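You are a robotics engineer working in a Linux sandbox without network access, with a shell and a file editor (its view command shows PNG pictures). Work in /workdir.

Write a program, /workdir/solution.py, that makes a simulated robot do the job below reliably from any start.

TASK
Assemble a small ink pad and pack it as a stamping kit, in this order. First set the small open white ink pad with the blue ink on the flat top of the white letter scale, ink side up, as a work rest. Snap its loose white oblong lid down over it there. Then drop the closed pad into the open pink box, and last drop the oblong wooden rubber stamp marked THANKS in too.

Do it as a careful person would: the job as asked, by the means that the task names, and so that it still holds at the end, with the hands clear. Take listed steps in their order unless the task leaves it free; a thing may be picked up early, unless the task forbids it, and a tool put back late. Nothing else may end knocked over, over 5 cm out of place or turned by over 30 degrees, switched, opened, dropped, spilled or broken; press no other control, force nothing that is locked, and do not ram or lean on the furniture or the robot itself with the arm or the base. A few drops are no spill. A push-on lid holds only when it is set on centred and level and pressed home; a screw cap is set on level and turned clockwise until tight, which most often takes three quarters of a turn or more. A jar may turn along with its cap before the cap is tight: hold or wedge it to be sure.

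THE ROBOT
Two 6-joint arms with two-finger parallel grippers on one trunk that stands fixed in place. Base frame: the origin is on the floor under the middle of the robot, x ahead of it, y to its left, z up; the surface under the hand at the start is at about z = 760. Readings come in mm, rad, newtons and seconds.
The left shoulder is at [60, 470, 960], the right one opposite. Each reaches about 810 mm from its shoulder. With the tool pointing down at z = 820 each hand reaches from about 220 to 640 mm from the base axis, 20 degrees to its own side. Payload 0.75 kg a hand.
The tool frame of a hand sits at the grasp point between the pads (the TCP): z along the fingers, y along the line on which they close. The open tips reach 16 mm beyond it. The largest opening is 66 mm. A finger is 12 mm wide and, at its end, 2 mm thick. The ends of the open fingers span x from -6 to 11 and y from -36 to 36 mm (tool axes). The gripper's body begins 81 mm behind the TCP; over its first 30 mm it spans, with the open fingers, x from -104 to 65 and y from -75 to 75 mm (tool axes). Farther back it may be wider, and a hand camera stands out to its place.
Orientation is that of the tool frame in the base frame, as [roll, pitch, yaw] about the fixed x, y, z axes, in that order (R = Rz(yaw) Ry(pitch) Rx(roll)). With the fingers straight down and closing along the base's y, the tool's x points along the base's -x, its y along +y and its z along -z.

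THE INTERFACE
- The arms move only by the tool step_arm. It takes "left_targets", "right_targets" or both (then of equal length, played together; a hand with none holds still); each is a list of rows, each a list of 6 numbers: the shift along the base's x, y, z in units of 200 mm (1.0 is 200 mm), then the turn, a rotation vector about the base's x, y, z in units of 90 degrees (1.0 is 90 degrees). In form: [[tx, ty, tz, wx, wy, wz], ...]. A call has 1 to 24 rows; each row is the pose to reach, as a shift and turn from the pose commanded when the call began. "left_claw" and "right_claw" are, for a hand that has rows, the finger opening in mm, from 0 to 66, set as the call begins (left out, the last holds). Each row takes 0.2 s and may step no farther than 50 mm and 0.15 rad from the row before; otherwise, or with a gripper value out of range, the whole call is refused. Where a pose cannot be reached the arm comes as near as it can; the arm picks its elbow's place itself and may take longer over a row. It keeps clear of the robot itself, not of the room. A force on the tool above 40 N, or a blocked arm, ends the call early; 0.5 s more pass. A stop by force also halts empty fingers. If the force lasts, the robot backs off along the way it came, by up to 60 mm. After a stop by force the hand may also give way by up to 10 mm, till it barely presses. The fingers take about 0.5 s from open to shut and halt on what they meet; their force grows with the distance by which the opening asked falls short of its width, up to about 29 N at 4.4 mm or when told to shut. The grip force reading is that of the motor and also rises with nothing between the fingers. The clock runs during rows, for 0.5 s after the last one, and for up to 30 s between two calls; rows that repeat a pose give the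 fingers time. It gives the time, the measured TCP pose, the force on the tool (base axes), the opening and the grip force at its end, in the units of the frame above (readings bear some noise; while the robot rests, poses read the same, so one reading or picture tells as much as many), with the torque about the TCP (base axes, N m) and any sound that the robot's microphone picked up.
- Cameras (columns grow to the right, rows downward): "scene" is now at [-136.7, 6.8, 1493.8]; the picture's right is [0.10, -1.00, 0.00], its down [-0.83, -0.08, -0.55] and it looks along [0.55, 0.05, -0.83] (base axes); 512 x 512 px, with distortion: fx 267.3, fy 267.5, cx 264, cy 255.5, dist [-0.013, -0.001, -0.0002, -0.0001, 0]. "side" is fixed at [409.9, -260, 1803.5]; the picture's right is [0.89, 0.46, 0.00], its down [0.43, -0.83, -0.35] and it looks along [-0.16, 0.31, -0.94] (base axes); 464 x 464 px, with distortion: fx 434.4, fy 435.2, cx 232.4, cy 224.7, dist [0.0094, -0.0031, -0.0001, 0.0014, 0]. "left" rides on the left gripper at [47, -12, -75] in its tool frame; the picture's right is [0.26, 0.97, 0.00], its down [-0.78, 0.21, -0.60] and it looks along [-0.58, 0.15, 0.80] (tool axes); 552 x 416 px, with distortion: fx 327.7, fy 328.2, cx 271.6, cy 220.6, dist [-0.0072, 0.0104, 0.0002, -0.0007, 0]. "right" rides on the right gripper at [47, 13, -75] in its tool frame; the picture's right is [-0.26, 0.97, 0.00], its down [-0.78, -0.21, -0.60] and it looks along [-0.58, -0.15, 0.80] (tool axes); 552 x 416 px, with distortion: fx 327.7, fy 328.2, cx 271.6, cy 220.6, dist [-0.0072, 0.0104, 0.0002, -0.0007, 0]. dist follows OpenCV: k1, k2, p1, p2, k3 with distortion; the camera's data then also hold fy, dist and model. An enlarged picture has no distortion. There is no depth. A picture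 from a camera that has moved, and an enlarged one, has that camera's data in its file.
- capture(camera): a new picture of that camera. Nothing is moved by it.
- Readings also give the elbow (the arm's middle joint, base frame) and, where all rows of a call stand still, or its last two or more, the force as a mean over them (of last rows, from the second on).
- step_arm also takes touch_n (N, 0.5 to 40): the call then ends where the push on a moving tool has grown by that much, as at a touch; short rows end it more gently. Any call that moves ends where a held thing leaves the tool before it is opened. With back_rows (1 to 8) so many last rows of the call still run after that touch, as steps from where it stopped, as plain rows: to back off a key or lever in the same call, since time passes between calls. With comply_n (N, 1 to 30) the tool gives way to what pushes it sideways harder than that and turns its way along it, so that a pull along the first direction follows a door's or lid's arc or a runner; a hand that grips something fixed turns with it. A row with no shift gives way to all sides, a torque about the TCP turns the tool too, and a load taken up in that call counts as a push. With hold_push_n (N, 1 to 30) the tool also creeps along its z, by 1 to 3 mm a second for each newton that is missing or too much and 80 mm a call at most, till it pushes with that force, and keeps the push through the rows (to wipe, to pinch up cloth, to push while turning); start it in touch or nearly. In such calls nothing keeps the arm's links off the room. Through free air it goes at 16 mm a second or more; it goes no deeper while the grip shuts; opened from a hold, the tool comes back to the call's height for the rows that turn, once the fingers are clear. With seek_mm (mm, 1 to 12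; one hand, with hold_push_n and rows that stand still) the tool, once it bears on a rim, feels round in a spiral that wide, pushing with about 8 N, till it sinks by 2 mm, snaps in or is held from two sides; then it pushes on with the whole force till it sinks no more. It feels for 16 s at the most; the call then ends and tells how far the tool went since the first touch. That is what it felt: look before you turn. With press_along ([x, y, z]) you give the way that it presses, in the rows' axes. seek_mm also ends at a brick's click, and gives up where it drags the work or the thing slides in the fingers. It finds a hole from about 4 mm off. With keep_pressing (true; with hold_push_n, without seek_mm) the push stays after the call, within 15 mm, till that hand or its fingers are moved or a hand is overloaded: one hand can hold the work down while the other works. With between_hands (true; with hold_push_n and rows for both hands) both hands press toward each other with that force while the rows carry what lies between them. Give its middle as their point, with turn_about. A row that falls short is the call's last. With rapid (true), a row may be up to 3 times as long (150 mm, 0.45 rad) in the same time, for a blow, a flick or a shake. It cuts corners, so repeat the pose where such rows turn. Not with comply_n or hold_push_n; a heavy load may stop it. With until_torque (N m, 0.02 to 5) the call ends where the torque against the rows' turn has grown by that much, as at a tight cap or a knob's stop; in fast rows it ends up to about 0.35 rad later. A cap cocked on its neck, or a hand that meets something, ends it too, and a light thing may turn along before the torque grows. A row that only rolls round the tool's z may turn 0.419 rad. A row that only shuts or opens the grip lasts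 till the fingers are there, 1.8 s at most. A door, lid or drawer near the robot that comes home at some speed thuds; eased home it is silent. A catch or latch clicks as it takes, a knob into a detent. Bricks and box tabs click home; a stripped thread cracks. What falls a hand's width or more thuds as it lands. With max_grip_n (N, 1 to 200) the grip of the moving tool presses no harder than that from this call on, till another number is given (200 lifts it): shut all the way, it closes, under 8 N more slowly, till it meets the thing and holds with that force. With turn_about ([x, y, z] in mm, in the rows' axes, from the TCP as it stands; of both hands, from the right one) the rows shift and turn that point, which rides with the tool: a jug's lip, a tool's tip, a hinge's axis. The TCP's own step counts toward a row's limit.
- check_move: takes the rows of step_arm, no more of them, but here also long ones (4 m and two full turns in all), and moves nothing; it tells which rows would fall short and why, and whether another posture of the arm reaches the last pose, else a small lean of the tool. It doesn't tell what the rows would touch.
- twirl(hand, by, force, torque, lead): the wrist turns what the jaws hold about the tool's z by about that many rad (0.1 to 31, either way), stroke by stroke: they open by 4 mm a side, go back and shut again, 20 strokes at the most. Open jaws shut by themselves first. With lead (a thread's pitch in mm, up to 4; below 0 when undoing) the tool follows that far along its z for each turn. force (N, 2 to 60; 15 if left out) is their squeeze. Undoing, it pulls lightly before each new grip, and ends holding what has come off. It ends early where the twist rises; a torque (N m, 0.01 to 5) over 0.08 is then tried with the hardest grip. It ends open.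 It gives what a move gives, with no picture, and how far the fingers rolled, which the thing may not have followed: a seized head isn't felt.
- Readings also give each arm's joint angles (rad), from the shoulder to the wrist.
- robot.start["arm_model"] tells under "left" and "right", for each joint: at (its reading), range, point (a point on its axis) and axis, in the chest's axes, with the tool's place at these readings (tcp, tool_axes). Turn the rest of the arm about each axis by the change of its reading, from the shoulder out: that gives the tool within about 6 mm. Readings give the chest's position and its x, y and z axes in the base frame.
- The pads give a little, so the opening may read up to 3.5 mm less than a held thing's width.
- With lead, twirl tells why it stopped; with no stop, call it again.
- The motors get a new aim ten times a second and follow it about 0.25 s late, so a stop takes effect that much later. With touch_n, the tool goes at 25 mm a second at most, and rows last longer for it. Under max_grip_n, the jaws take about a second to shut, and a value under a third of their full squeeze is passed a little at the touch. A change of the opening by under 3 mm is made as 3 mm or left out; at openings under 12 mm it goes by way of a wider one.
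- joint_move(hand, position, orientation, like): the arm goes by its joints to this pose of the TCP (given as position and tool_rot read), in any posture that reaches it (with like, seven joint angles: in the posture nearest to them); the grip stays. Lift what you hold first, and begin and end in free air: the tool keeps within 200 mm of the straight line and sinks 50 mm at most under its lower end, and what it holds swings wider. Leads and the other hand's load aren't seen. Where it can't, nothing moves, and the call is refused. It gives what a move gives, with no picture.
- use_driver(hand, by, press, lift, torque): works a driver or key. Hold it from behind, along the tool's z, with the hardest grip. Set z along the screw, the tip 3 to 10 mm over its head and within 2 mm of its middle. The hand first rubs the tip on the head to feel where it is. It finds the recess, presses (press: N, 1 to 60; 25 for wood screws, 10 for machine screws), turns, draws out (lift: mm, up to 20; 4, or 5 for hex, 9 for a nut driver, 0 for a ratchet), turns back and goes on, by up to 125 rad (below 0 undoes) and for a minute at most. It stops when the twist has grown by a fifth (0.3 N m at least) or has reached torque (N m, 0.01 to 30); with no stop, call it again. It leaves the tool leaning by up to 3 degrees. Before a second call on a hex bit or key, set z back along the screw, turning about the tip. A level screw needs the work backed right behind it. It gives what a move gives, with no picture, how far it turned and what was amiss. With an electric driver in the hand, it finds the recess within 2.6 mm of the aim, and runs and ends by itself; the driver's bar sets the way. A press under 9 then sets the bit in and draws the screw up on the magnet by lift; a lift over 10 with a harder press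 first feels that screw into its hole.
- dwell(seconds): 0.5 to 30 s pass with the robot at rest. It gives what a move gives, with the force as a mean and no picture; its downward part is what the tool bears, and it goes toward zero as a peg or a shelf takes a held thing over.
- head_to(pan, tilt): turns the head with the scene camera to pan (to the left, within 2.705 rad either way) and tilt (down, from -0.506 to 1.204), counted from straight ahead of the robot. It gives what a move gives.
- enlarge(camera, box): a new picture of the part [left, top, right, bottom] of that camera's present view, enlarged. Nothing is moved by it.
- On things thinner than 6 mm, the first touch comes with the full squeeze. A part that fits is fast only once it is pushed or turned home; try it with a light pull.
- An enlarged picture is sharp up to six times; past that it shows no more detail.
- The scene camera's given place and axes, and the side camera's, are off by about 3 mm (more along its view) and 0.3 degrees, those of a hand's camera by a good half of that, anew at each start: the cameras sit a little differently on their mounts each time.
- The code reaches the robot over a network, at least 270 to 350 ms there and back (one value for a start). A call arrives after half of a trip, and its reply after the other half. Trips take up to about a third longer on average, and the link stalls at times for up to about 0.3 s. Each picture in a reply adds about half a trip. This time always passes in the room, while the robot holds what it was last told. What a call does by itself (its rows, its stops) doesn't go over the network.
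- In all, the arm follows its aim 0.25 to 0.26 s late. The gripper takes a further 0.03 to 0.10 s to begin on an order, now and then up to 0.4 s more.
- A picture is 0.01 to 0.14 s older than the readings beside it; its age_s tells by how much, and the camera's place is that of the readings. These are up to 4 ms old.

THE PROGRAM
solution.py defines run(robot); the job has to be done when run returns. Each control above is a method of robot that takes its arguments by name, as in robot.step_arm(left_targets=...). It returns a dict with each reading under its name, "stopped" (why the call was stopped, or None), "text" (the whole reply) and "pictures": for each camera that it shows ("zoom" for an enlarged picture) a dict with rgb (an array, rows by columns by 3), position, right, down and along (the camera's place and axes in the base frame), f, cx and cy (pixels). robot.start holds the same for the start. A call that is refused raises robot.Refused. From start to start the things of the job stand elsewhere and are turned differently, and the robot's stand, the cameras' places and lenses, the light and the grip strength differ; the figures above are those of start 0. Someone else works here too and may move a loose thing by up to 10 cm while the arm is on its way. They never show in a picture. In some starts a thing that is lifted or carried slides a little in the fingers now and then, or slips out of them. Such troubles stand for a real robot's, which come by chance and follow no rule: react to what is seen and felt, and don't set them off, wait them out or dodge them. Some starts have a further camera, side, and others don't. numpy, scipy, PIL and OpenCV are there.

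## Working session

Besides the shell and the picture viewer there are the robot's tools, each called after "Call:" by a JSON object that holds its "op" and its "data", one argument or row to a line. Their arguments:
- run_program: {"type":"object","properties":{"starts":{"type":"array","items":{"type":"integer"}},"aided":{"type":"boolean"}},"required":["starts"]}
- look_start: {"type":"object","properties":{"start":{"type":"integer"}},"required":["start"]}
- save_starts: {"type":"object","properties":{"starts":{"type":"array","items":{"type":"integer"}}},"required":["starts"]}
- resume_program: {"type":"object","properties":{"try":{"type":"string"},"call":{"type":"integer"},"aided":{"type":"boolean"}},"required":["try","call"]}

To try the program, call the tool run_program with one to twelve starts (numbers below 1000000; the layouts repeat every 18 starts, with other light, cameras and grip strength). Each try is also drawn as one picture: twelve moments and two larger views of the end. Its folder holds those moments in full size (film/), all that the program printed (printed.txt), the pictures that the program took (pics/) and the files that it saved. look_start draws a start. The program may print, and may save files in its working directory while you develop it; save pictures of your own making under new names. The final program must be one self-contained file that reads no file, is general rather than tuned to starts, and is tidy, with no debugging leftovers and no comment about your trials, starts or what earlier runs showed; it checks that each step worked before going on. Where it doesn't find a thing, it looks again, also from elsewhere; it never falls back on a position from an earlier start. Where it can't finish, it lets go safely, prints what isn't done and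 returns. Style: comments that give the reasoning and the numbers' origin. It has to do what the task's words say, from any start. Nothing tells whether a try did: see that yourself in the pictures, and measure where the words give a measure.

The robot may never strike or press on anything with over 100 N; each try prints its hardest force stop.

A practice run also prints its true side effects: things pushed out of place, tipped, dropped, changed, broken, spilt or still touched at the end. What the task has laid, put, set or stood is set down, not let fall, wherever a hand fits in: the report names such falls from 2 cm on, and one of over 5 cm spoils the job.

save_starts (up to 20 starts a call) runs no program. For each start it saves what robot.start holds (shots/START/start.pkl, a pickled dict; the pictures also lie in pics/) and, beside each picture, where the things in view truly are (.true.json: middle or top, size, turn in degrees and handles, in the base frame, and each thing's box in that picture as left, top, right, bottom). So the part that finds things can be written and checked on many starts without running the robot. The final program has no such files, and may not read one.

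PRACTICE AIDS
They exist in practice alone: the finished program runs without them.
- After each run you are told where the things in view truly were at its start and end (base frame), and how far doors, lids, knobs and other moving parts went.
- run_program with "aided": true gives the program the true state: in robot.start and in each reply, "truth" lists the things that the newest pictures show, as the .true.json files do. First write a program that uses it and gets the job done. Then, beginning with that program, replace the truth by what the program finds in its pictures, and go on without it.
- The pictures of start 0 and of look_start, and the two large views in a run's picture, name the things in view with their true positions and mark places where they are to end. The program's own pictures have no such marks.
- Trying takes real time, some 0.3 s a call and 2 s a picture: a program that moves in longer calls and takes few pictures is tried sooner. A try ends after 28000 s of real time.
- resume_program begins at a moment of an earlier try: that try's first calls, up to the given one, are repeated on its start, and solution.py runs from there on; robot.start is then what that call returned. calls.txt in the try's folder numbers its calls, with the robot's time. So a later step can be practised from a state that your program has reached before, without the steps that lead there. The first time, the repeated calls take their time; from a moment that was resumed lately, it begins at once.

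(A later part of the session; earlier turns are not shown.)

Call:
{"op": "run_program", "data": {
  "starts": [38,40,43,44,45,46,47,49],
  "aided": true
}}

```text
start 38: the program ran to its end; ended at 439 s after 220 calls; force stops 0; side effects: none; picture: runs/021_start38/film.png
truly, at the start (base frame, mm): blue dye ink pad middle [271.0, 340.0, 767.0], turned 51.0 degrees; letter scale pan top [388.0, 170.0, 778.0], turned -90.0 degrees; gift box top [407.0, -111.0, 764.0], turned 93.0 degrees; wooden stamp middle [316.0, -297.0, 772.0], turned -44.0 degrees; gift box middle [407.0, -111.0, 808.0], turned 93.0 degrees; blue dye pad lid middle [460.0, 40.0, 766.0], turned -90.0 degrees; letter scale tare button middle [284.0, 115.0, 779.0], slid to -0.0 (shut 0.0, open 2.0); letter scale middle [370.0, 170.0, 769.0], turned -90.0 degrees; pink dye pad lid middle [589.0, -207.0, 778.0], turned -66.0 degrees; pink dye ink pad middle [589.0, -207.0, 773.0], turned -66.0 degrees; orange card flap middle [635.0, -75.0, 768.0], turned to -0.0 degrees (shut 0.0, open 178.0); coral dye pad lid middle [606.0, -244.0, 778.0], turned -66.0 degrees; coral dye ink pad middle [606.0, -244.0, 773.0], turned -66.0 degrees; yellow blending tool middle [560.0, -355.0, 796.0], turned -90.0 degrees; orange greeting card middle [677.0, -88.0, 767.0], turned -111.0 degrees
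truly, at the end (base frame, mm): blue dye ink pad middle [405.0, -90.0, 771.0], turned -86.0 degrees; letter scale pan top [388.0, 170.0, 778.0], turned -90.0 degrees; gift box top [407.0, -111.0, 764.0], turned 93.0 degrees; wooden stamp middle [407.0, -136.0, 776.0], turned 3.0 degrees; letter scale middle [370.0, 170.0, 769.0], turned -90.0 degrees; yellow blending tool middle [560.0, -355.0, 796.0], turned -90.0 degrees; clear top plate middle [382.0, 672.0, 761.0], turned -92.0 degrees; letter scale tare button middle [284.0, 115.0, 779.0], slid to -0.0 (shut 0.0, open 2.0); gift box middle [407.0, -111.0, 808.0], turned 93.0 degrees; peach card blank front middle [610.0, 465.0, 764.0], turned to 2.4 degrees (shut 0.0, open 178.0); peach card blank middle [610.0, 465.0, 760.0], turned -92.0 degrees; blue dye pad lid middle [405.0, -90.0, 776.0], turned 94.0 degrees; pink blending tool middle [630.0, -355.0, 796.0], turned -90.0 degrees
truly, parts that move: letter scale tare button slides from 0 (shut) to 2 (open) mm: -0 at the start, -0 to -0 on the way, -0 at the end; orange card flap turns from 0 (shut) to 178 (open) degrees: -0 at the start, -0 to -0 on the way, -0 at the end; peach card blank front turns from 0 (shut) to 178 (open) degrees: 2.4 at the start, 2.4 to 2.4 on the way, 2.4 at the end; leaf folder flap turns from 0 (shut) to 178 (open) degrees: -0 at the start, -0 to -0 on the way, -0 at the end; flower folder flap turns from 0 (shut) to 178 (open) degrees: -0 at the start, -0 to -0 on the way, -0 at the end; dragonfly greeting card front turns from 0 (shut) to 178 (open) degrees: -0 at the start, -0 to -0 on the way, -0 at the end
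220 Done.

start 40: the program ran to its end; ended at 1683 s after 709 calls; force stops 0; side effects: none; picture: runs/021_start40/film.png
truly, at the start (base frame, mm): blue dye ink pad middle [426.0, 312.0, 767.0], turned -49.0 degrees; letter scale pan top [388.0, 120.0, 778.0], turned -90.0 degrees; gift box top [420.0, -216.0, 764.0], turned 75.0 degrees; wooden stamp middle [445.0, -427.0, 772.0], turned 87.0 degrees; gift box middle [420.0, -216.0, 808.0], turned 75.0 degrees; letter scale tare button middle [284.0, 65.0, 779.0], slid to -0.0 (shut 0.0, open 2.0); letter scale middle [370.0, 120.0, 769.0], turned -90.0 degrees; pink dye pad lid middle [589.0, -257.0, 778.0], turned -66.0 degrees; pink dye ink pad middle [589.0, -257.0, 773.0], turned -66.0 degrees; blue dye pad lid middle [460.0, -10.0, 766.0], turned -90.0 degrees; coral dye pad lid middle [606.0, -294.0, 778.0], turned -66.0 degrees; yellow blending tool middle [560.0, -405.0, 796.0], turned -90.0 degrees; coral dye ink pad middle [606.0, -294.0, 773.0], turned -66.0 degrees; orange card flap middle [635.0, -125.0, 768.0], turned to -0.0 degrees (shut 0.0, open 178.0); pink blending tool middle [630.0, -405.0, 796.0], turned -90.0 degrees; yellow pigment pad lid middle [720.0, -268.0, 815.0], turned -119.0 degrees
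truly, at the end (base frame, mm): blue dye ink pad middle [387.0, 123.0, 785.0], turned -136.0 degrees; letter scale pan top [388.0, 120.0, 778.0], turned -90.0 degrees; gift box top [420.0, -216.0, 764.0], turned 75.0 degrees; wooden stamp middle [445.0, -427.0, 772.0], turned 87.0 degrees; gift box middle [420.0, -216.0, 808.0], turned 75.0 degrees; clear top plate middle [382.0, 622.0, 761.0], turned -92.0 degrees; blue dye pad lid middle [483.0, 272.0, 769.0], turned -151.0 degrees; yellow blending tool middle [560.0, -405.0, 796.0], turned -90.0 degrees; letter scale middle [370.0, 120.0, 769.0], turned -90.0 degrees; peach card blank front middle [610.0, 415.0, 764.0], turned to 2.4 degrees (shut 0.0, open 178.0); peach card blank middle [610.0, 415.0, 760.0], turned -92.0 degrees; pink blending tool middle [630.0, -405.0, 796.0], turned -90.0 degrees; coral dye pad lid middle [606.0, -294.0, 778.0], turned -66.0 degrees; pink dye pad lid middle [589.0, -257.0, 778.0], turned -66.0 degrees; letter scale tare button middle [284.0, 65.0, 779.0], slid to -0.0 (shut 0.0, open 2.0); coral dye ink pad middle [606.0, -294.0, 773.0], turned -66.0 degrees
truly, parts that move: letter scale tare button slides from 0 (shut) to 2 (open) mm: -0 at the start, -0 to -0 on the way, -0 at the end; orange card flap turns from 0 (shut) to 178 (open) degrees: -0 at the start, -0 to -0 on the way, -0 at the end; peach card blank front turns from 0 (shut) to 178 (open) degrees: 2.4 at the start, 2.4 to 2.4 on the way, 2.4 at the end; leaf folder flap turns from 0 (shut) to 178 (open) degrees: -0 at the start, -0 to -0 on the way, -0 at the end; flower folder flap turns from 0 (shut) to 178 (open) degrees: -0 at the start, -0 to -0 on the way, -0 at the end; top paper chest drawer slides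 from 0 (shut) to 495 (open) mm: 0 at the start, 0 to 0 on the way, 0 at the end; dragonfly greeting card front turns from 0 (shut) to 178 (open) degrees: -0 at the start, -0 to -0 on the way, -0 at the end; embosser crank turns from 0 (shut) to 360 (open) degrees: -0 at the start, -0 to -0 on the way, -0 at the end
109 Setback: not to be seen: lid
144 Setback: not to be seen: lid
179 Setback: not to be seen: lid
214 Setback: not to be seen: lid
249 Setback: not to be seen: lid
284 Setback: not to be seen: lid
320 Setback: not to be seen: lid
355 Setback: not to be seen: lid
391 Setback: not to be seen: lid
427 Setback: not to be seen: lid
462 Setback: not to be seen: lid
497 Setback: not to be seen: lid
533 Setback: not to be seen: lid
568 Setback: not to be seen: lid
603 Setback: not to be seen: lid
638 Setback: not to be seen: lid
673 Setback: not to be seen: lid
708 Setback: not to be seen: lid
709 Not done: snap the lid on; drop the closed pad into the box; drop the stamp into the box

start 43: the program ran to its end; ended at 303 s after 158 calls; force stops 0; side effects: none; picture: runs/021_start43/film.png
truly, at the start (base frame, mm): blue dye ink pad middle [362.0, 439.0, 767.0], turned 171.0 degrees; letter scale pan top [388.0, 220.0, 778.0], turned -90.0 degrees; gift box top [376.0, -42.0, 764.0], turned -47.0 degrees; wooden stamp middle [336.0, -317.0, 772.0], turned -28.0 degrees; gift box middle [376.0, -42.0, 808.0], turned -47.0 degrees; letter scale tare button middle [284.0, 165.0, 779.0], slid to -0.0 (shut 0.0, open 2.0); letter scale middle [370.0, 220.0, 769.0], turned -90.0 degrees; blue dye pad lid middle [460.0, 90.0, 766.0], turned -90.0 degrees; pink dye pad lid middle [589.0, -157.0, 778.0], turned -66.0 degrees; pink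 dye ink pad middle [589.0, -157.0, 773.0], turned -66.0 degrees; orange card flap middle [635.0, -25.0, 768.0], turned to -0.0 degrees (shut 0.0, open 178.0); coral dye pad lid middle [606.0, -194.0, 778.0], turned -66.0 degrees
truly, at the end (base frame, mm): blue dye ink pad middle [389.0, -56.0, 771.0], turned -48.0 degrees; letter scale pan top [388.0, 220.0, 778.0], turned -90.0 degrees; gift box top [376.0, -42.0, 764.0], turned -47.0 degrees; wooden stamp middle [358.0, -25.0, 776.0], turned 46.0 degrees; letter scale middle [370.0, 220.0, 769.0], turned -90.0 degrees; letter scale tare button middle [284.0, 165.0, 779.0], slid to -0.0 (shut 0.0, open 2.0); yellow blending tool middle [560.0, -305.0, 796.0], turned -90.0 degrees; clear top plate middle [382.0, 722.0, 761.0], turned -92.0 degrees; blue cleaning cloth middle [358.0, -742.0, 761.0], its own corners [[251.0, -645.0, 761.0], [259.0, -843.0, 761.0], [458.0, -835.0, 761.0], [450.0, -638.0, 761.0]], 100% lying open; cream card panel middle [595.0, -535.0, 760.0], turned -87.0 degrees; peach card blank front middle [610.0, 515.0, 764.0], turned to 2.4 degrees (shut 0.0, open 178.0); peach card blank middle [610.0, 515.0, 760.0], turned -92.0 degrees; pink blending tool middle [630.0, -305.0, 796.0], turned -90.0 degrees
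truly, parts that move: letter scale tare button slides from 0 (shut) to 2 (open) mm: -0 at the start, -0 to -0 on the way, -0 at the end; orange card flap turns from 0 (shut) to 178 (open) degrees: -0 at the start, -0 to -0 on the way, -0 at the end; peach card blank front turns from 0 (shut) to 178 (open) degrees: 2.4 at the start, 2.4 to 2.4 on the way, 2.4 at the end; leaf folder flap turns from 0 (shut) to 178 (open) degrees: -0 at the start, -0 to -0 on the way, -0 at the end; flower folder flap turns from 0 (shut) to 178 (open) degrees: -0 at the start, -0 to -0 on the way, -0 at the end; top paper chest drawer slides from 0 (shut) to 495 (open) mm: 0 at the start, 0 to 0 on the way, 0 at the end; dragonfly greeting card front turns from 0 (shut) to 178 (open) degrees: -0 at the start, -0 to -0 on the way, -0 at the end; top tool chest drawer slides from 0 (shut) to 495 (open) mm: 0 at the start, 0 to 0 on the way, 0 at the end
158 Done.

start 44: the program ran to its end; ended at 1823 s after 719 calls; force stops 0; side effects: none; picture: runs/021_start44/film.png
truly, at the start (base frame, mm): blue dye ink pad middle [441.0, 412.0, 767.0], turned -168.0 degrees; letter scale pan top [388.0, 170.0, 778.0], turned -90.0 degrees; gift box top [321.0, -55.0, 764.0], turned -94.0 degrees; wooden stamp middle [331.0, -362.0, 772.0], turned 61.0 degrees; gift box middle [321.0, -55.0, 808.0], turned -94.0 degrees; letter scale tare button middle [284.0, 115.0, 779.0], slid to -0.0 (shut 0.0, open 2.0); letter scale middle [370.0, 170.0, 769.0], turned -90.0 degrees; blue dye pad lid middle [460.0, 40.0, 766.0], turned -90.0 degrees; pink dye pad lid middle [589.0, -207.0, 778.0], turned -66.0 degrees; pink dye ink pad middle [589.0, -207.0, 773.0], turned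 -66.0 degrees; coral dye pad lid middle [606.0, -244.0, 778.0], turned -66.0 degrees; orange card flap middle [635.0, -75.0, 768.0], turned to -0.0 degrees (shut 0.0, open 178.0); coral dye ink pad middle [606.0, -244.0, 773.0], turned -66.0 degrees; yellow blending tool middle [560.0, -355.0, 796.0], turned -90.0 degrees; orange greeting card middle [677.0, -88.0, 767.0], turned -111.0 degrees
truly, at the end (base frame, mm): blue dye ink pad middle [390.0, 167.0, 785.0], turned -132.0 degrees; letter scale pan top [388.0, 170.0, 778.0], turned -90.0 degrees; gift box top [321.0, -55.0, 764.0], turned -94.0 degrees; wooden stamp middle [331.0, -362.0, 772.0], turned 61.0 degrees; blue dye pad lid middle [483.0, 320.0, 766.0], turned -69.0 degrees; letter scale middle [370.0, 170.0, 769.0], turned -90.0 degrees; yellow blending tool middle [560.0, -355.0, 796.0], turned -90.0 degrees; clear top plate middle [382.0, 672.0, 761.0], turned -92.0 degrees; letter scale tare button middle [284.0, 115.0, 779.0], slid to -0.0 (shut 0.0, open 2.0); peach card blank front middle [610.0, 465.0, 764.0], turned to 2.4 degrees (shut 0.0, open 178.0); pink blending tool middle [630.0, -355.0, 796.0], turned -90.0 degrees; peach card blank middle [610.0, 465.0, 760.0], turned -92.0 degrees; gift box middle [321.0, -55.0, 808.0], turned -94.0 degrees
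truly, parts that move: letter scale tare button slides from 0 (shut) to 2 (open) mm: -0 at the start, -0 to -0 on the way, -0 at the end; orange card flap turns from 0 (shut) to 178 (open) degrees: -0 at the start, -0 to -0 on the way, -0 at the end; peach card blank front turns from 0 (shut) to 178 (open) degrees: 2.4 at the start, 2.4 to 2.4 on the way, 2.4 at the end; leaf folder flap turns from 0 (shut) to 178 (open) degrees: -0 at the start, -0 to -0 on the way, -0 at the end; top paper chest drawer slides from 0 (shut) to 495 (open) mm: 0 at the start, 0 to 0 on the way, 0 at the end; flower folder flap turns from 0 (shut) to 178 (open) degrees: -0 at the start, -0 to -0 on the way, -0 at the end; dragonfly greeting card front turns from 0 (shut) to 178 (open) degrees: -0 at the start, -0 to -0 on the way, -0 at the end
106 Setback: not to be seen: lid
142 Setback: not to be seen: lid
178 Setback: not to be seen: lid
214 Setback: not to be seen: lid
250 Setback: not to be seen: lid
286 Setback: not to be seen: lid
322 Setback: not to be seen: lid
358 Setback: not to be seen: lid
394 Setback: not to be seen: lid
430 Setback: not to be seen: lid
466 Setback: not to be seen: lid
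502 Setback: not to be seen: lid
538 Setback: not to be seen: lid
574 Setback: not to be seen: lid
610 Setback: not to be seen: lid
646 Setback: not to be seen: lid
682 Setback: not to be seen: lid
718 Setback: not to be seen: lid
719 Not done: snap the lid on; drop the closed pad into the box; drop the stamp into the box

start 45: the program ran to its end; ended at 357 s after 197 calls; force stops 0; side effects: none; picture: runs/021_start45/film.png
truly, at the start (base frame, mm): blue dye ink pad middle [438.0, 296.0, 767.0], turned 80.0 degrees; letter scale pan top [388.0, 170.0, 778.0], turned -90.0 degrees; gift box top [336.0, -76.0, 764.0], turned 173.0 degrees; wooden stamp middle [383.0, -307.0, 772.0], turned -98.0 degrees; gift box middle [336.0, -76.0, 808.0], turned 173.0 degrees; letter scale tare button middle [284.0, 115.0, 779.0], slid to -0.0 (shut 0.0, open 2.0); letter scale middle [370.0, 170.0, 769.0], turned -90.0 degrees; blue dye pad lid middle [460.0, 40.0, 766.0], turned -90.0 degrees; pink dye pad lid middle [589.0, -207.0, 778.0], turned -66.0 degrees; pink dye ink pad middle [589.0, -207.0, 773.0], turned -66.0 degrees; coral dye pad lid middle [606.0, -244.0, 778.0], turned -66.0 degrees; coral dye ink pad middle [606.0, -244.0, 773.0], turned -66.0 degrees; orange card flap middle [635.0, -75.0, 768.0], turned to -0.0 degrees (shut 0.0, open 178.0); yellow blending tool middle [560.0, -355.0, 796.0], turned -90.0 degrees; orange greeting card middle [677.0, -88.0, 767.0], turned -111.0 degrees
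truly, at the end (base frame, mm): blue dye ink pad middle [354.0, -76.0, 771.0], turned -10.0 degrees; letter scale pan top [388.0, 170.0, 778.0], turned -90.0 degrees; gift box top [336.0, -76.0, 764.0], turned 173.0 degrees; wooden stamp middle [311.0, -75.0, 776.0], turned -97.0 degrees; yellow blending tool middle [560.0, -355.0, 796.0], turned -90.0 degrees; letter scale middle [370.0, 170.0, 769.0], turned -90.0 degrees; clear top plate middle [382.0, 672.0, 761.0], turned -92.0 degrees; letter scale tare button middle [284.0, 115.0, 779.0], slid to -0.0 (shut 0.0, open 2.0); gift box middle [336.0, -76.0, 808.0], turned 173.0 degrees; pink blending tool middle [630.0, -355.0, 796.0], turned -90.0 degrees; peach card blank front middle [610.0, 465.0, 764.0], turned to 2.4 degrees (shut 0.0, open 178.0); peach card blank middle [610.0, 465.0, 760.0], turned -92.0 degrees; blue dye pad lid middle [354.0, -76.0, 776.0], turned 171.0 degrees
truly, parts that move: letter scale tare button slides from 0 (shut) to 2 (open) mm: -0 at the start, -0 to -0 on the way, -0 at the end; orange card flap turns from 0 (shut) to 178 (open) degrees: -0 at the start, -0 to -0 on the way, -0 at the end; peach card blank front turns from 0 (shut) to 178 (open) degrees: 2.4 at the start, 2.4 to 2.4 on the way, 2.4 at the end; leaf folder flap turns from 0 (shut) to 178 (open) degrees: -0 at the start, -0 to -0 on the way, -0 at the end; flower folder flap turns from 0 (shut) to 178 (open) degrees: -0 at the start, -0 to -0 on the way, -0 at the end; dragonfly greeting card front turns from 0 (shut) to 178 (open) degrees: -0 at the start, -0 to -0 on the way, -0 at the end
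197 Done.

start 46: the program ran to its end; ended at 395 s after 189 calls; force stops 0; side effects: none; picture: runs/021_start46/film.png
truly, at the start (base frame, mm): blue dye ink pad middle [435.0, 377.0, 767.0], turned -26.0 degrees; letter scale pan top [388.0, 170.0, 778.0], turned -90.0 degrees; gift box top [310.0, -80.0, 764.0], turned -104.0 degrees; wooden stamp middle [318.0, -232.0, 772.0], turned 111.0 degrees; gift box middle [310.0, -80.0, 808.0], turned -104.0 degrees; letter scale tare button middle [284.0, 115.0, 779.0], slid to -0.0 (shut 0.0, open 2.0); letter scale middle [370.0, 170.0, 769.0], turned -90.0 degrees; blue dye pad lid middle [460.0, 40.0, 766.0], turned -90.0 degrees; pink dye pad lid middle [589.0, -207.0, 778.0], turned -66.0 degrees; pink dye ink pad middle [589.0, -207.0, 773.0], turned -66.0 degrees; leaf folder flap middle [657.0, 239.0, 769.0], turned to -0.0 degrees (shut 0.0, open 178.0); orange card flap middle [635.0, -75.0, 768.0], turned to -0.0 degrees (shut 0.0, open 178.0); leaf embossing folder middle [657.0, 239.0, 767.0], turned -59.0 degrees
truly, at the end (base frame, mm): blue dye ink pad middle [327.0, -85.0, 771.0], turned 162.0 degrees; letter scale pan top [388.0, 170.0, 778.0], turned -90.0 degrees; gift box top [310.0, -80.0, 764.0], turned -104.0 degrees; wooden stamp middle [285.0, -73.0, 776.0], turned 76.0 degrees; yellow blending tool middle [560.0, -355.0, 796.0], turned -90.0 degrees; letter scale middle [370.0, 170.0, 769.0], turned -90.0 degrees; clear top plate middle [382.0, 672.0, 761.0], turned -92.0 degrees; letter scale tare button middle [284.0, 115.0, 779.0], slid to -0.0 (shut 0.0, open 2.0); gift box middle [310.0, -80.0, 808.0], turned -104.0 degrees; pink blending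 tool middle [630.0, -355.0, 796.0], turned -90.0 degrees; peach card blank front middle [610.0, 465.0, 764.0], turned to 2.4 degrees (shut 0.0, open 178.0); blue dye pad lid middle [327.0, -85.0, 776.0], turned 162.0 degrees; peach card blank middle [610.0, 465.0, 760.0], turned -92.0 degrees; cream card panel middle [595.0, -585.0, 760.0], turned -87.0 degrees; coral dye pad lid middle [606.0, -244.0, 778.0], turned -66.0 degrees
truly, parts that move: letter scale tare button slides from 0 (shut) to 2 (open) mm: -0 at the start, -0 to -0 on the way, -0 at the end; leaf folder flap turns from 0 (shut) to 178 (open) degrees: -0 at the start, -0 to -0 on the way, -0 at the end; orange card flap turns from 0 (shut) to 178 (open) degrees: -0 at the start, -0 to -0 on the way, -0 at the end; peach card blank front turns from 0 (shut) to 178 (open) degrees: 2.4 at the start, 2.4 to 2.4 on the way, 2.4 at the end; flower folder flap turns from 0 (shut) to 178 (open) degrees: -0 at the start, -0 to -0 on the way, -0 at the end; dragonfly greeting card front turns from 0 (shut) to 178 (open) degrees: -0 at the start, -0 to -0 on the way, -0 at the end
189 Done.

start 47: the program ran to its end; ended at 414 s after 211 calls; force stops 0; side effects: none; picture: runs/021_start47/film.png
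truly, at the start (base frame, mm): blue dye ink pad middle [347.0, 337.0, 767.0], turned 61.0 degrees; letter scale pan top [388.0, 170.0, 778.0], turned -90.0 degrees; gift box top [388.0, -90.0, 764.0], turned 27.0 degrees; wooden stamp middle [444.0, -258.0, 772.0], turned 98.0 degrees; gift box middle [388.0, -90.0, 808.0], turned 27.0 degrees; letter scale middle [370.0, 170.0, 769.0], turned -90.0 degrees; letter scale tare button middle [284.0, 115.0, 779.0], slid to -0.0 (shut 0.0, open 2.0); blue dye pad lid middle [460.0, 40.0, 766.0], turned -90.0 degrees; pink dye pad lid middle [589.0, -207.0, 778.0], turned -66.0 degrees; pink dye ink pad middle [589.0, -207.0, 773.0], turned -66.0 degrees; coral dye pad lid middle [606.0, -244.0, 778.0], turned -66.0 degrees; leaf folder flap middle [657.0, 239.0, 769.0], turned to -0.0 degrees (shut 0.0, open 178.0); orange card flap middle [635.0, -75.0, 768.0], turned to -0.0 degrees (shut 0.0, open 178.0); leaf embossing folder middle [657.0, 239.0, 767.0], turned -59.0 degrees; coral dye ink pad middle [606.0, -244.0, 773.0], turned -66.0 degrees; yellow blending tool middle [560.0, -355.0, 796.0], turned -90.0 degrees
truly, at the end (base frame, mm): blue dye ink pad middle [396.0, -107.0, 771.0], turned -66.0 degrees; letter scale pan top [388.0, 170.0, 778.0], turned -90.0 degrees; gift box top [388.0, -90.0, 764.0], turned 27.0 degrees; wooden stamp middle [375.0, -68.0, 776.0], turned 27.0 degrees; letter scale middle [370.0, 170.0, 769.0], turned -90.0 degrees; yellow blending tool middle [560.0, -355.0, 796.0], turned -90.0 degrees; clear top plate middle [382.0, 672.0, 761.0], turned -92.0 degrees; letter scale tare button middle [284.0, 115.0, 779.0], slid to -0.0 (shut 0.0, open 2.0); blue dye pad lid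 middle [396.0, -107.0, 776.0], turned -66.0 degrees; gift box middle [388.0, -90.0, 808.0], turned 27.0 degrees; peach card blank front middle [610.0, 465.0, 764.0], turned to 2.4 degrees (shut 0.0, open 178.0); peach card blank middle [610.0, 465.0, 760.0], turned -92.0 degrees; pink blending tool middle [630.0, -355.0, 796.0], turned -90.0 degrees
truly, parts that move: letter scale tare button slides from 0 (shut) to 2 (open) mm: -0 at the start, -0 to -0 on the way, -0 at the end; leaf folder flap turns from 0 (shut) to 178 (open) degrees: -0 at the start, -0 to -0 on the way, -0 at the end; orange card flap turns from 0 (shut) to 178 (open) degrees: -0 at the start, -0 to -0 on the way, -0 at the end; flower folder flap turns from 0 (shut) to 178 (open) degrees: -0 at the start, -0 to -0 on the way, -0 at the end; peach card blank front turns from 0 (shut) to 178 (open) degrees: 2.4 at the start, 2.4 to 2.4 on the way, 2.4 at the end; dragonfly greeting card front turns from 0 (shut) to 178 (open) degrees: -0 at the start, -0 to -0 on the way, -0 at the end
30 Setback: the left hand stopped in row 9 (left hand): the held thing left the tool; the commanded pose is now the measured one
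211 Done.

start 49: the program ran to its end; ended at 348 s after 179 calls; force stops 0; side effects: none; picture: runs/021_start49/film.png
truly, at the start (base frame, mm): blue dye ink pad middle [374.0, 312.0, 767.0], turned 108.0 degrees; letter scale pan top [388.0, 170.0, 778.0], turned -90.0 degrees; gift box top [321.0, -65.0, 764.0], turned 161.0 degrees; wooden stamp middle [474.0, -232.0, 772.0], turned 163.0 degrees; gift box middle [321.0, -65.0, 808.0], turned 161.0 degrees; letter scale middle [370.0, 170.0, 769.0], turned -90.0 degrees; letter scale tare button middle [284.0, 115.0, 779.0], slid to -0.0 (shut 0.0, open 2.0); blue dye pad lid middle [460.0, 40.0, 766.0], turned -90.0 degrees; leaf folder flap middle [657.0, 239.0, 769.0], turned to -0.0 degrees (shut 0.0, open 178.0); leaf embossing folder middle [657.0, 239.0, 767.0], turned -59.0 degrees; pink dye pad lid middle [589.0, -207.0, 778.0], turned -66.0 degrees; flower folder flap middle [689.0, 204.0, 774.0], turned to -0.0 degrees (shut 0.0, open 178.0); flower embossing folder middle [689.0, 204.0, 772.0], turned -68.0 degrees; pink dye ink pad middle [589.0, -207.0, 773.0], turned -66.0 degrees; orange card flap middle [635.0, -75.0, 768.0], turned to -0.0 degrees (shut 0.0, open 178.0); leaf folder sleeve middle [684.0, 255.0, 768.0], turned -59.0 degrees
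truly, at the end (base frame, mm): blue dye ink pad middle [338.0, -66.0, 771.0], turned -23.0 degrees; letter scale pan top [388.0, 170.0, 778.0], turned -90.0 degrees; gift box top [321.0, -65.0, 764.0], turned 160.0 degrees; wooden stamp middle [292.0, -58.0, 776.0], turned -109.0 degrees; yellow blending tool middle [560.0, -355.0, 796.0], turned -90.0 degrees; letter scale middle [370.0, 170.0, 769.0], turned -90.0 degrees; clear top plate middle [382.0, 672.0, 761.0], turned -92.0 degrees; letter scale tare button middle [284.0, 115.0, 779.0], slid to -0.0 (shut 0.0, open 2.0); pink blending tool middle [630.0, -355.0, 796.0], turned -90.0 degrees; gift box middle [321.0, -65.0, 808.0], turned 160.0 degrees; peach card blank front middle [610.0, 465.0, 764.0], turned to 2.4 degrees (shut 0.0, open 178.0); peach card blank middle [610.0, 465.0, 760.0], turned -92.0 degrees; blue dye pad lid middle [338.0, -66.0, 776.0], turned 158.0 degrees
truly, parts that move: letter scale tare button slides from 0 (shut) to 2 (open) mm: -0 at the start, -0 to -0 on the way, -0 at the end; leaf folder flap turns from 0 (shut) to 178 (open) degrees: -0 at the start, -0 to -0 on the way, -0 at the end; flower folder flap turns from 0 (shut) to 178 (open) degrees: -0 at the start, -0 to -0 on the way, -0 at the end; orange card flap turns from 0 (shut) to 178 (open) degrees: -0 at the start, -0 to -0 on the way, -0 at the end; peach card blank front turns from 0 (shut) to 178 (open) degrees: 2.4 at the start, 2.4 to 2.4 on the way, 2.4 at the end; dragonfly greeting card front turns from 0 (shut) to 178 (open) degrees: -0 at the start, -0 to -0 on the way, -0 at the end
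179 Done.
```

```bash
cd /workdir; for s in 40 44; do echo == $s; sed -n '/TAKE left lid/,/Setback/p' runs/021_start$s/log.txt | grep -v "glance.*True" | sed 's/  */ /g; s/\[ /[/g; s/err .*j5/j5/'| cut -c1-170 | sed -n '9,22p'; grep "glance lid\|SEARCH" runs/021_start$s/log.txt | sed -n 3,5p | cut -c1-150; done
```

```text
== 40
[61 105s] fingers 0 38.1 23.4
[61 105s] PUT_DOWN left 
[65 134s] move l 4 [476.6 285.6 798.2] [-2.6 -0.4 -0.4][0.3 0.2 -0.4] F [11. -4. -6.] s375
[66 134s] grip lid [-0.2 -0.2 -0.1][-0.1 0.1 -0. ] [3.7 -0.1 18.4] sh [1.0, 1.0] [477.2 279.5 780.2] y-60.3 t0.4 TRUE [479.0, 272.0] z780.0 y-151.0 t0
[68 138s] lower 2 [1.4 -1.4 2.3][-0.3 -0.6 -0. ] F [-10. 4. 10.]
[69 140s] fingers 54.0 54.1 0.5
[74 165s] move l 5 [283.5 420. 1046. ] [-0.8 -0.2 -1.2][0.1 -0.1 0.2] F [3. 1. -7.] s366
[75 166s] WORK
[80 166s] glance lid False [481.6 278.5 760. ] y-60.1 t0.0 TRUE [483.0, 272.0] z760.0 y-151.0 t5
[85 176s] move l 1 [383.5 420. 1006. ] [-0.3 0.1 1.2][0.1 0.2 -0.3] F [-11. 1. -3.] s409
[88 186s] move l 2 [383.5 130. 1006. ] [1.2 2.6 0.6][-0. 0.2 -0. ] F [-11. 13. -6.] s530
[92 199s] move l 3 [243.5 420. 1006. ] [-0.3 0.9 -1.2][0.3 0.1 0.3] F [10. -5. 2.] s311
[95 211s] move l 2 [243.5 130. 1006. ] [-1.9 -1.3 -0.2][0.1 -0.3 0. ] F [-5. 12. -5.] s458
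[99 224s] move r 2 [383.5 -130. 1006. ] [-1.1 -0.4 -0.1][0.2 -0.1 -0.3] F [-13. -15. -7.] s530
[80 166s]  glance lid False [481.6 278.5 760. ] y-60.1 t0.0 TRUE [483.0, 272.0] z760.0 y-151.0 t5
[109 248s]  SEARCH lid False [481.6 278.5 760. ] y-60.1 t0.0 TRUE [483.0, 272.0] z760.0 y-151.0 t5
[115 250s]  glance lid False [481.6 278.5 760. ] y-60.1 t0.0 TRUE [483.0, 272.0] z760.0 y-151.0 t5
== 44
[59 108s] fingers 0 37.9 32.7
[59 108s] PUT_DOWN left 
[62 129s] move l 3 [476.2 319.1 798.5] [-0.5 -0.5 -0.6][-0.3 -0. 0.1] F [14. -8. -8.] s385
[63 129s] grip lid UNSEEN [3.9 -0.4 18.5] sh [1.0, 1.0] [479.5 319.5 779.4] y20.1 t0.3 TRUE [479.0, 320.0] z774.0 y-69.0 t2
[65 133s] lower 2 [2.6 -0.1 4.2][0.2 -0.8 -0.2] F [-13. 6. 13.]
[66 134s] fingers 54.0 53.8 0.0
[70 153s] move l 4 [283.5 420. 1046. ] [-1.5 0.9 -1.2][0.1 -0.3 0.5] F [2. -2. -8.] s366
[71 154s] WORK
[76 154s] glance lid False [482.8 320. 760. ] y19.8 t0.0 TRUE [483.0, 320.0] z760.0 y-69.0 t0
[81 164s] move l 1 [383.5 420. 1006. ] [1.1 0.6 2.1][-0.1 -0.5 -0.2] F [-13. 1. -4.] s410
[84 175s] move l 2 [383.5 130. 1006. ] [0.3 -0.2 1.1][-0. 0. 0.1] F [-14. 15. -7.] s530
[88 188s] move l 3 [243.5 420. 1006. ] [-0.6 -0.1 -1.2][0. 0.5 0.3] F [11. -4. 3.] s311
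[91 200s] move l 2 [243.5 130. 1006. ] [0.5 0.5 -0.4][-0.1 -0. -0.2] F [-7. 14. -6.] s458
[96 217s] move r 3 [277.8 -52.6 1006. ] [-0.5 -0.3 -0.4][0.1 0.2 -0.2] F [-9. -18. -7.] s531
[76 154s]  glance lid False [482.8 320.  760. ] y19.8 t0.0 TRUE [483.0, 320.0] z760.0 y-69.0 t0
[106 243s]  SEARCH lid False [482.8 320.  760. ] y19.8 t0.0 TRUE [483.0, 320.0] z760.0 y-69.0 t0
[112 245s]  glance lid False [482.8 320.  760. ] y19.8 t0.0 TRUE [483.0, 320.0] z760.0 y-69.0 t0
```

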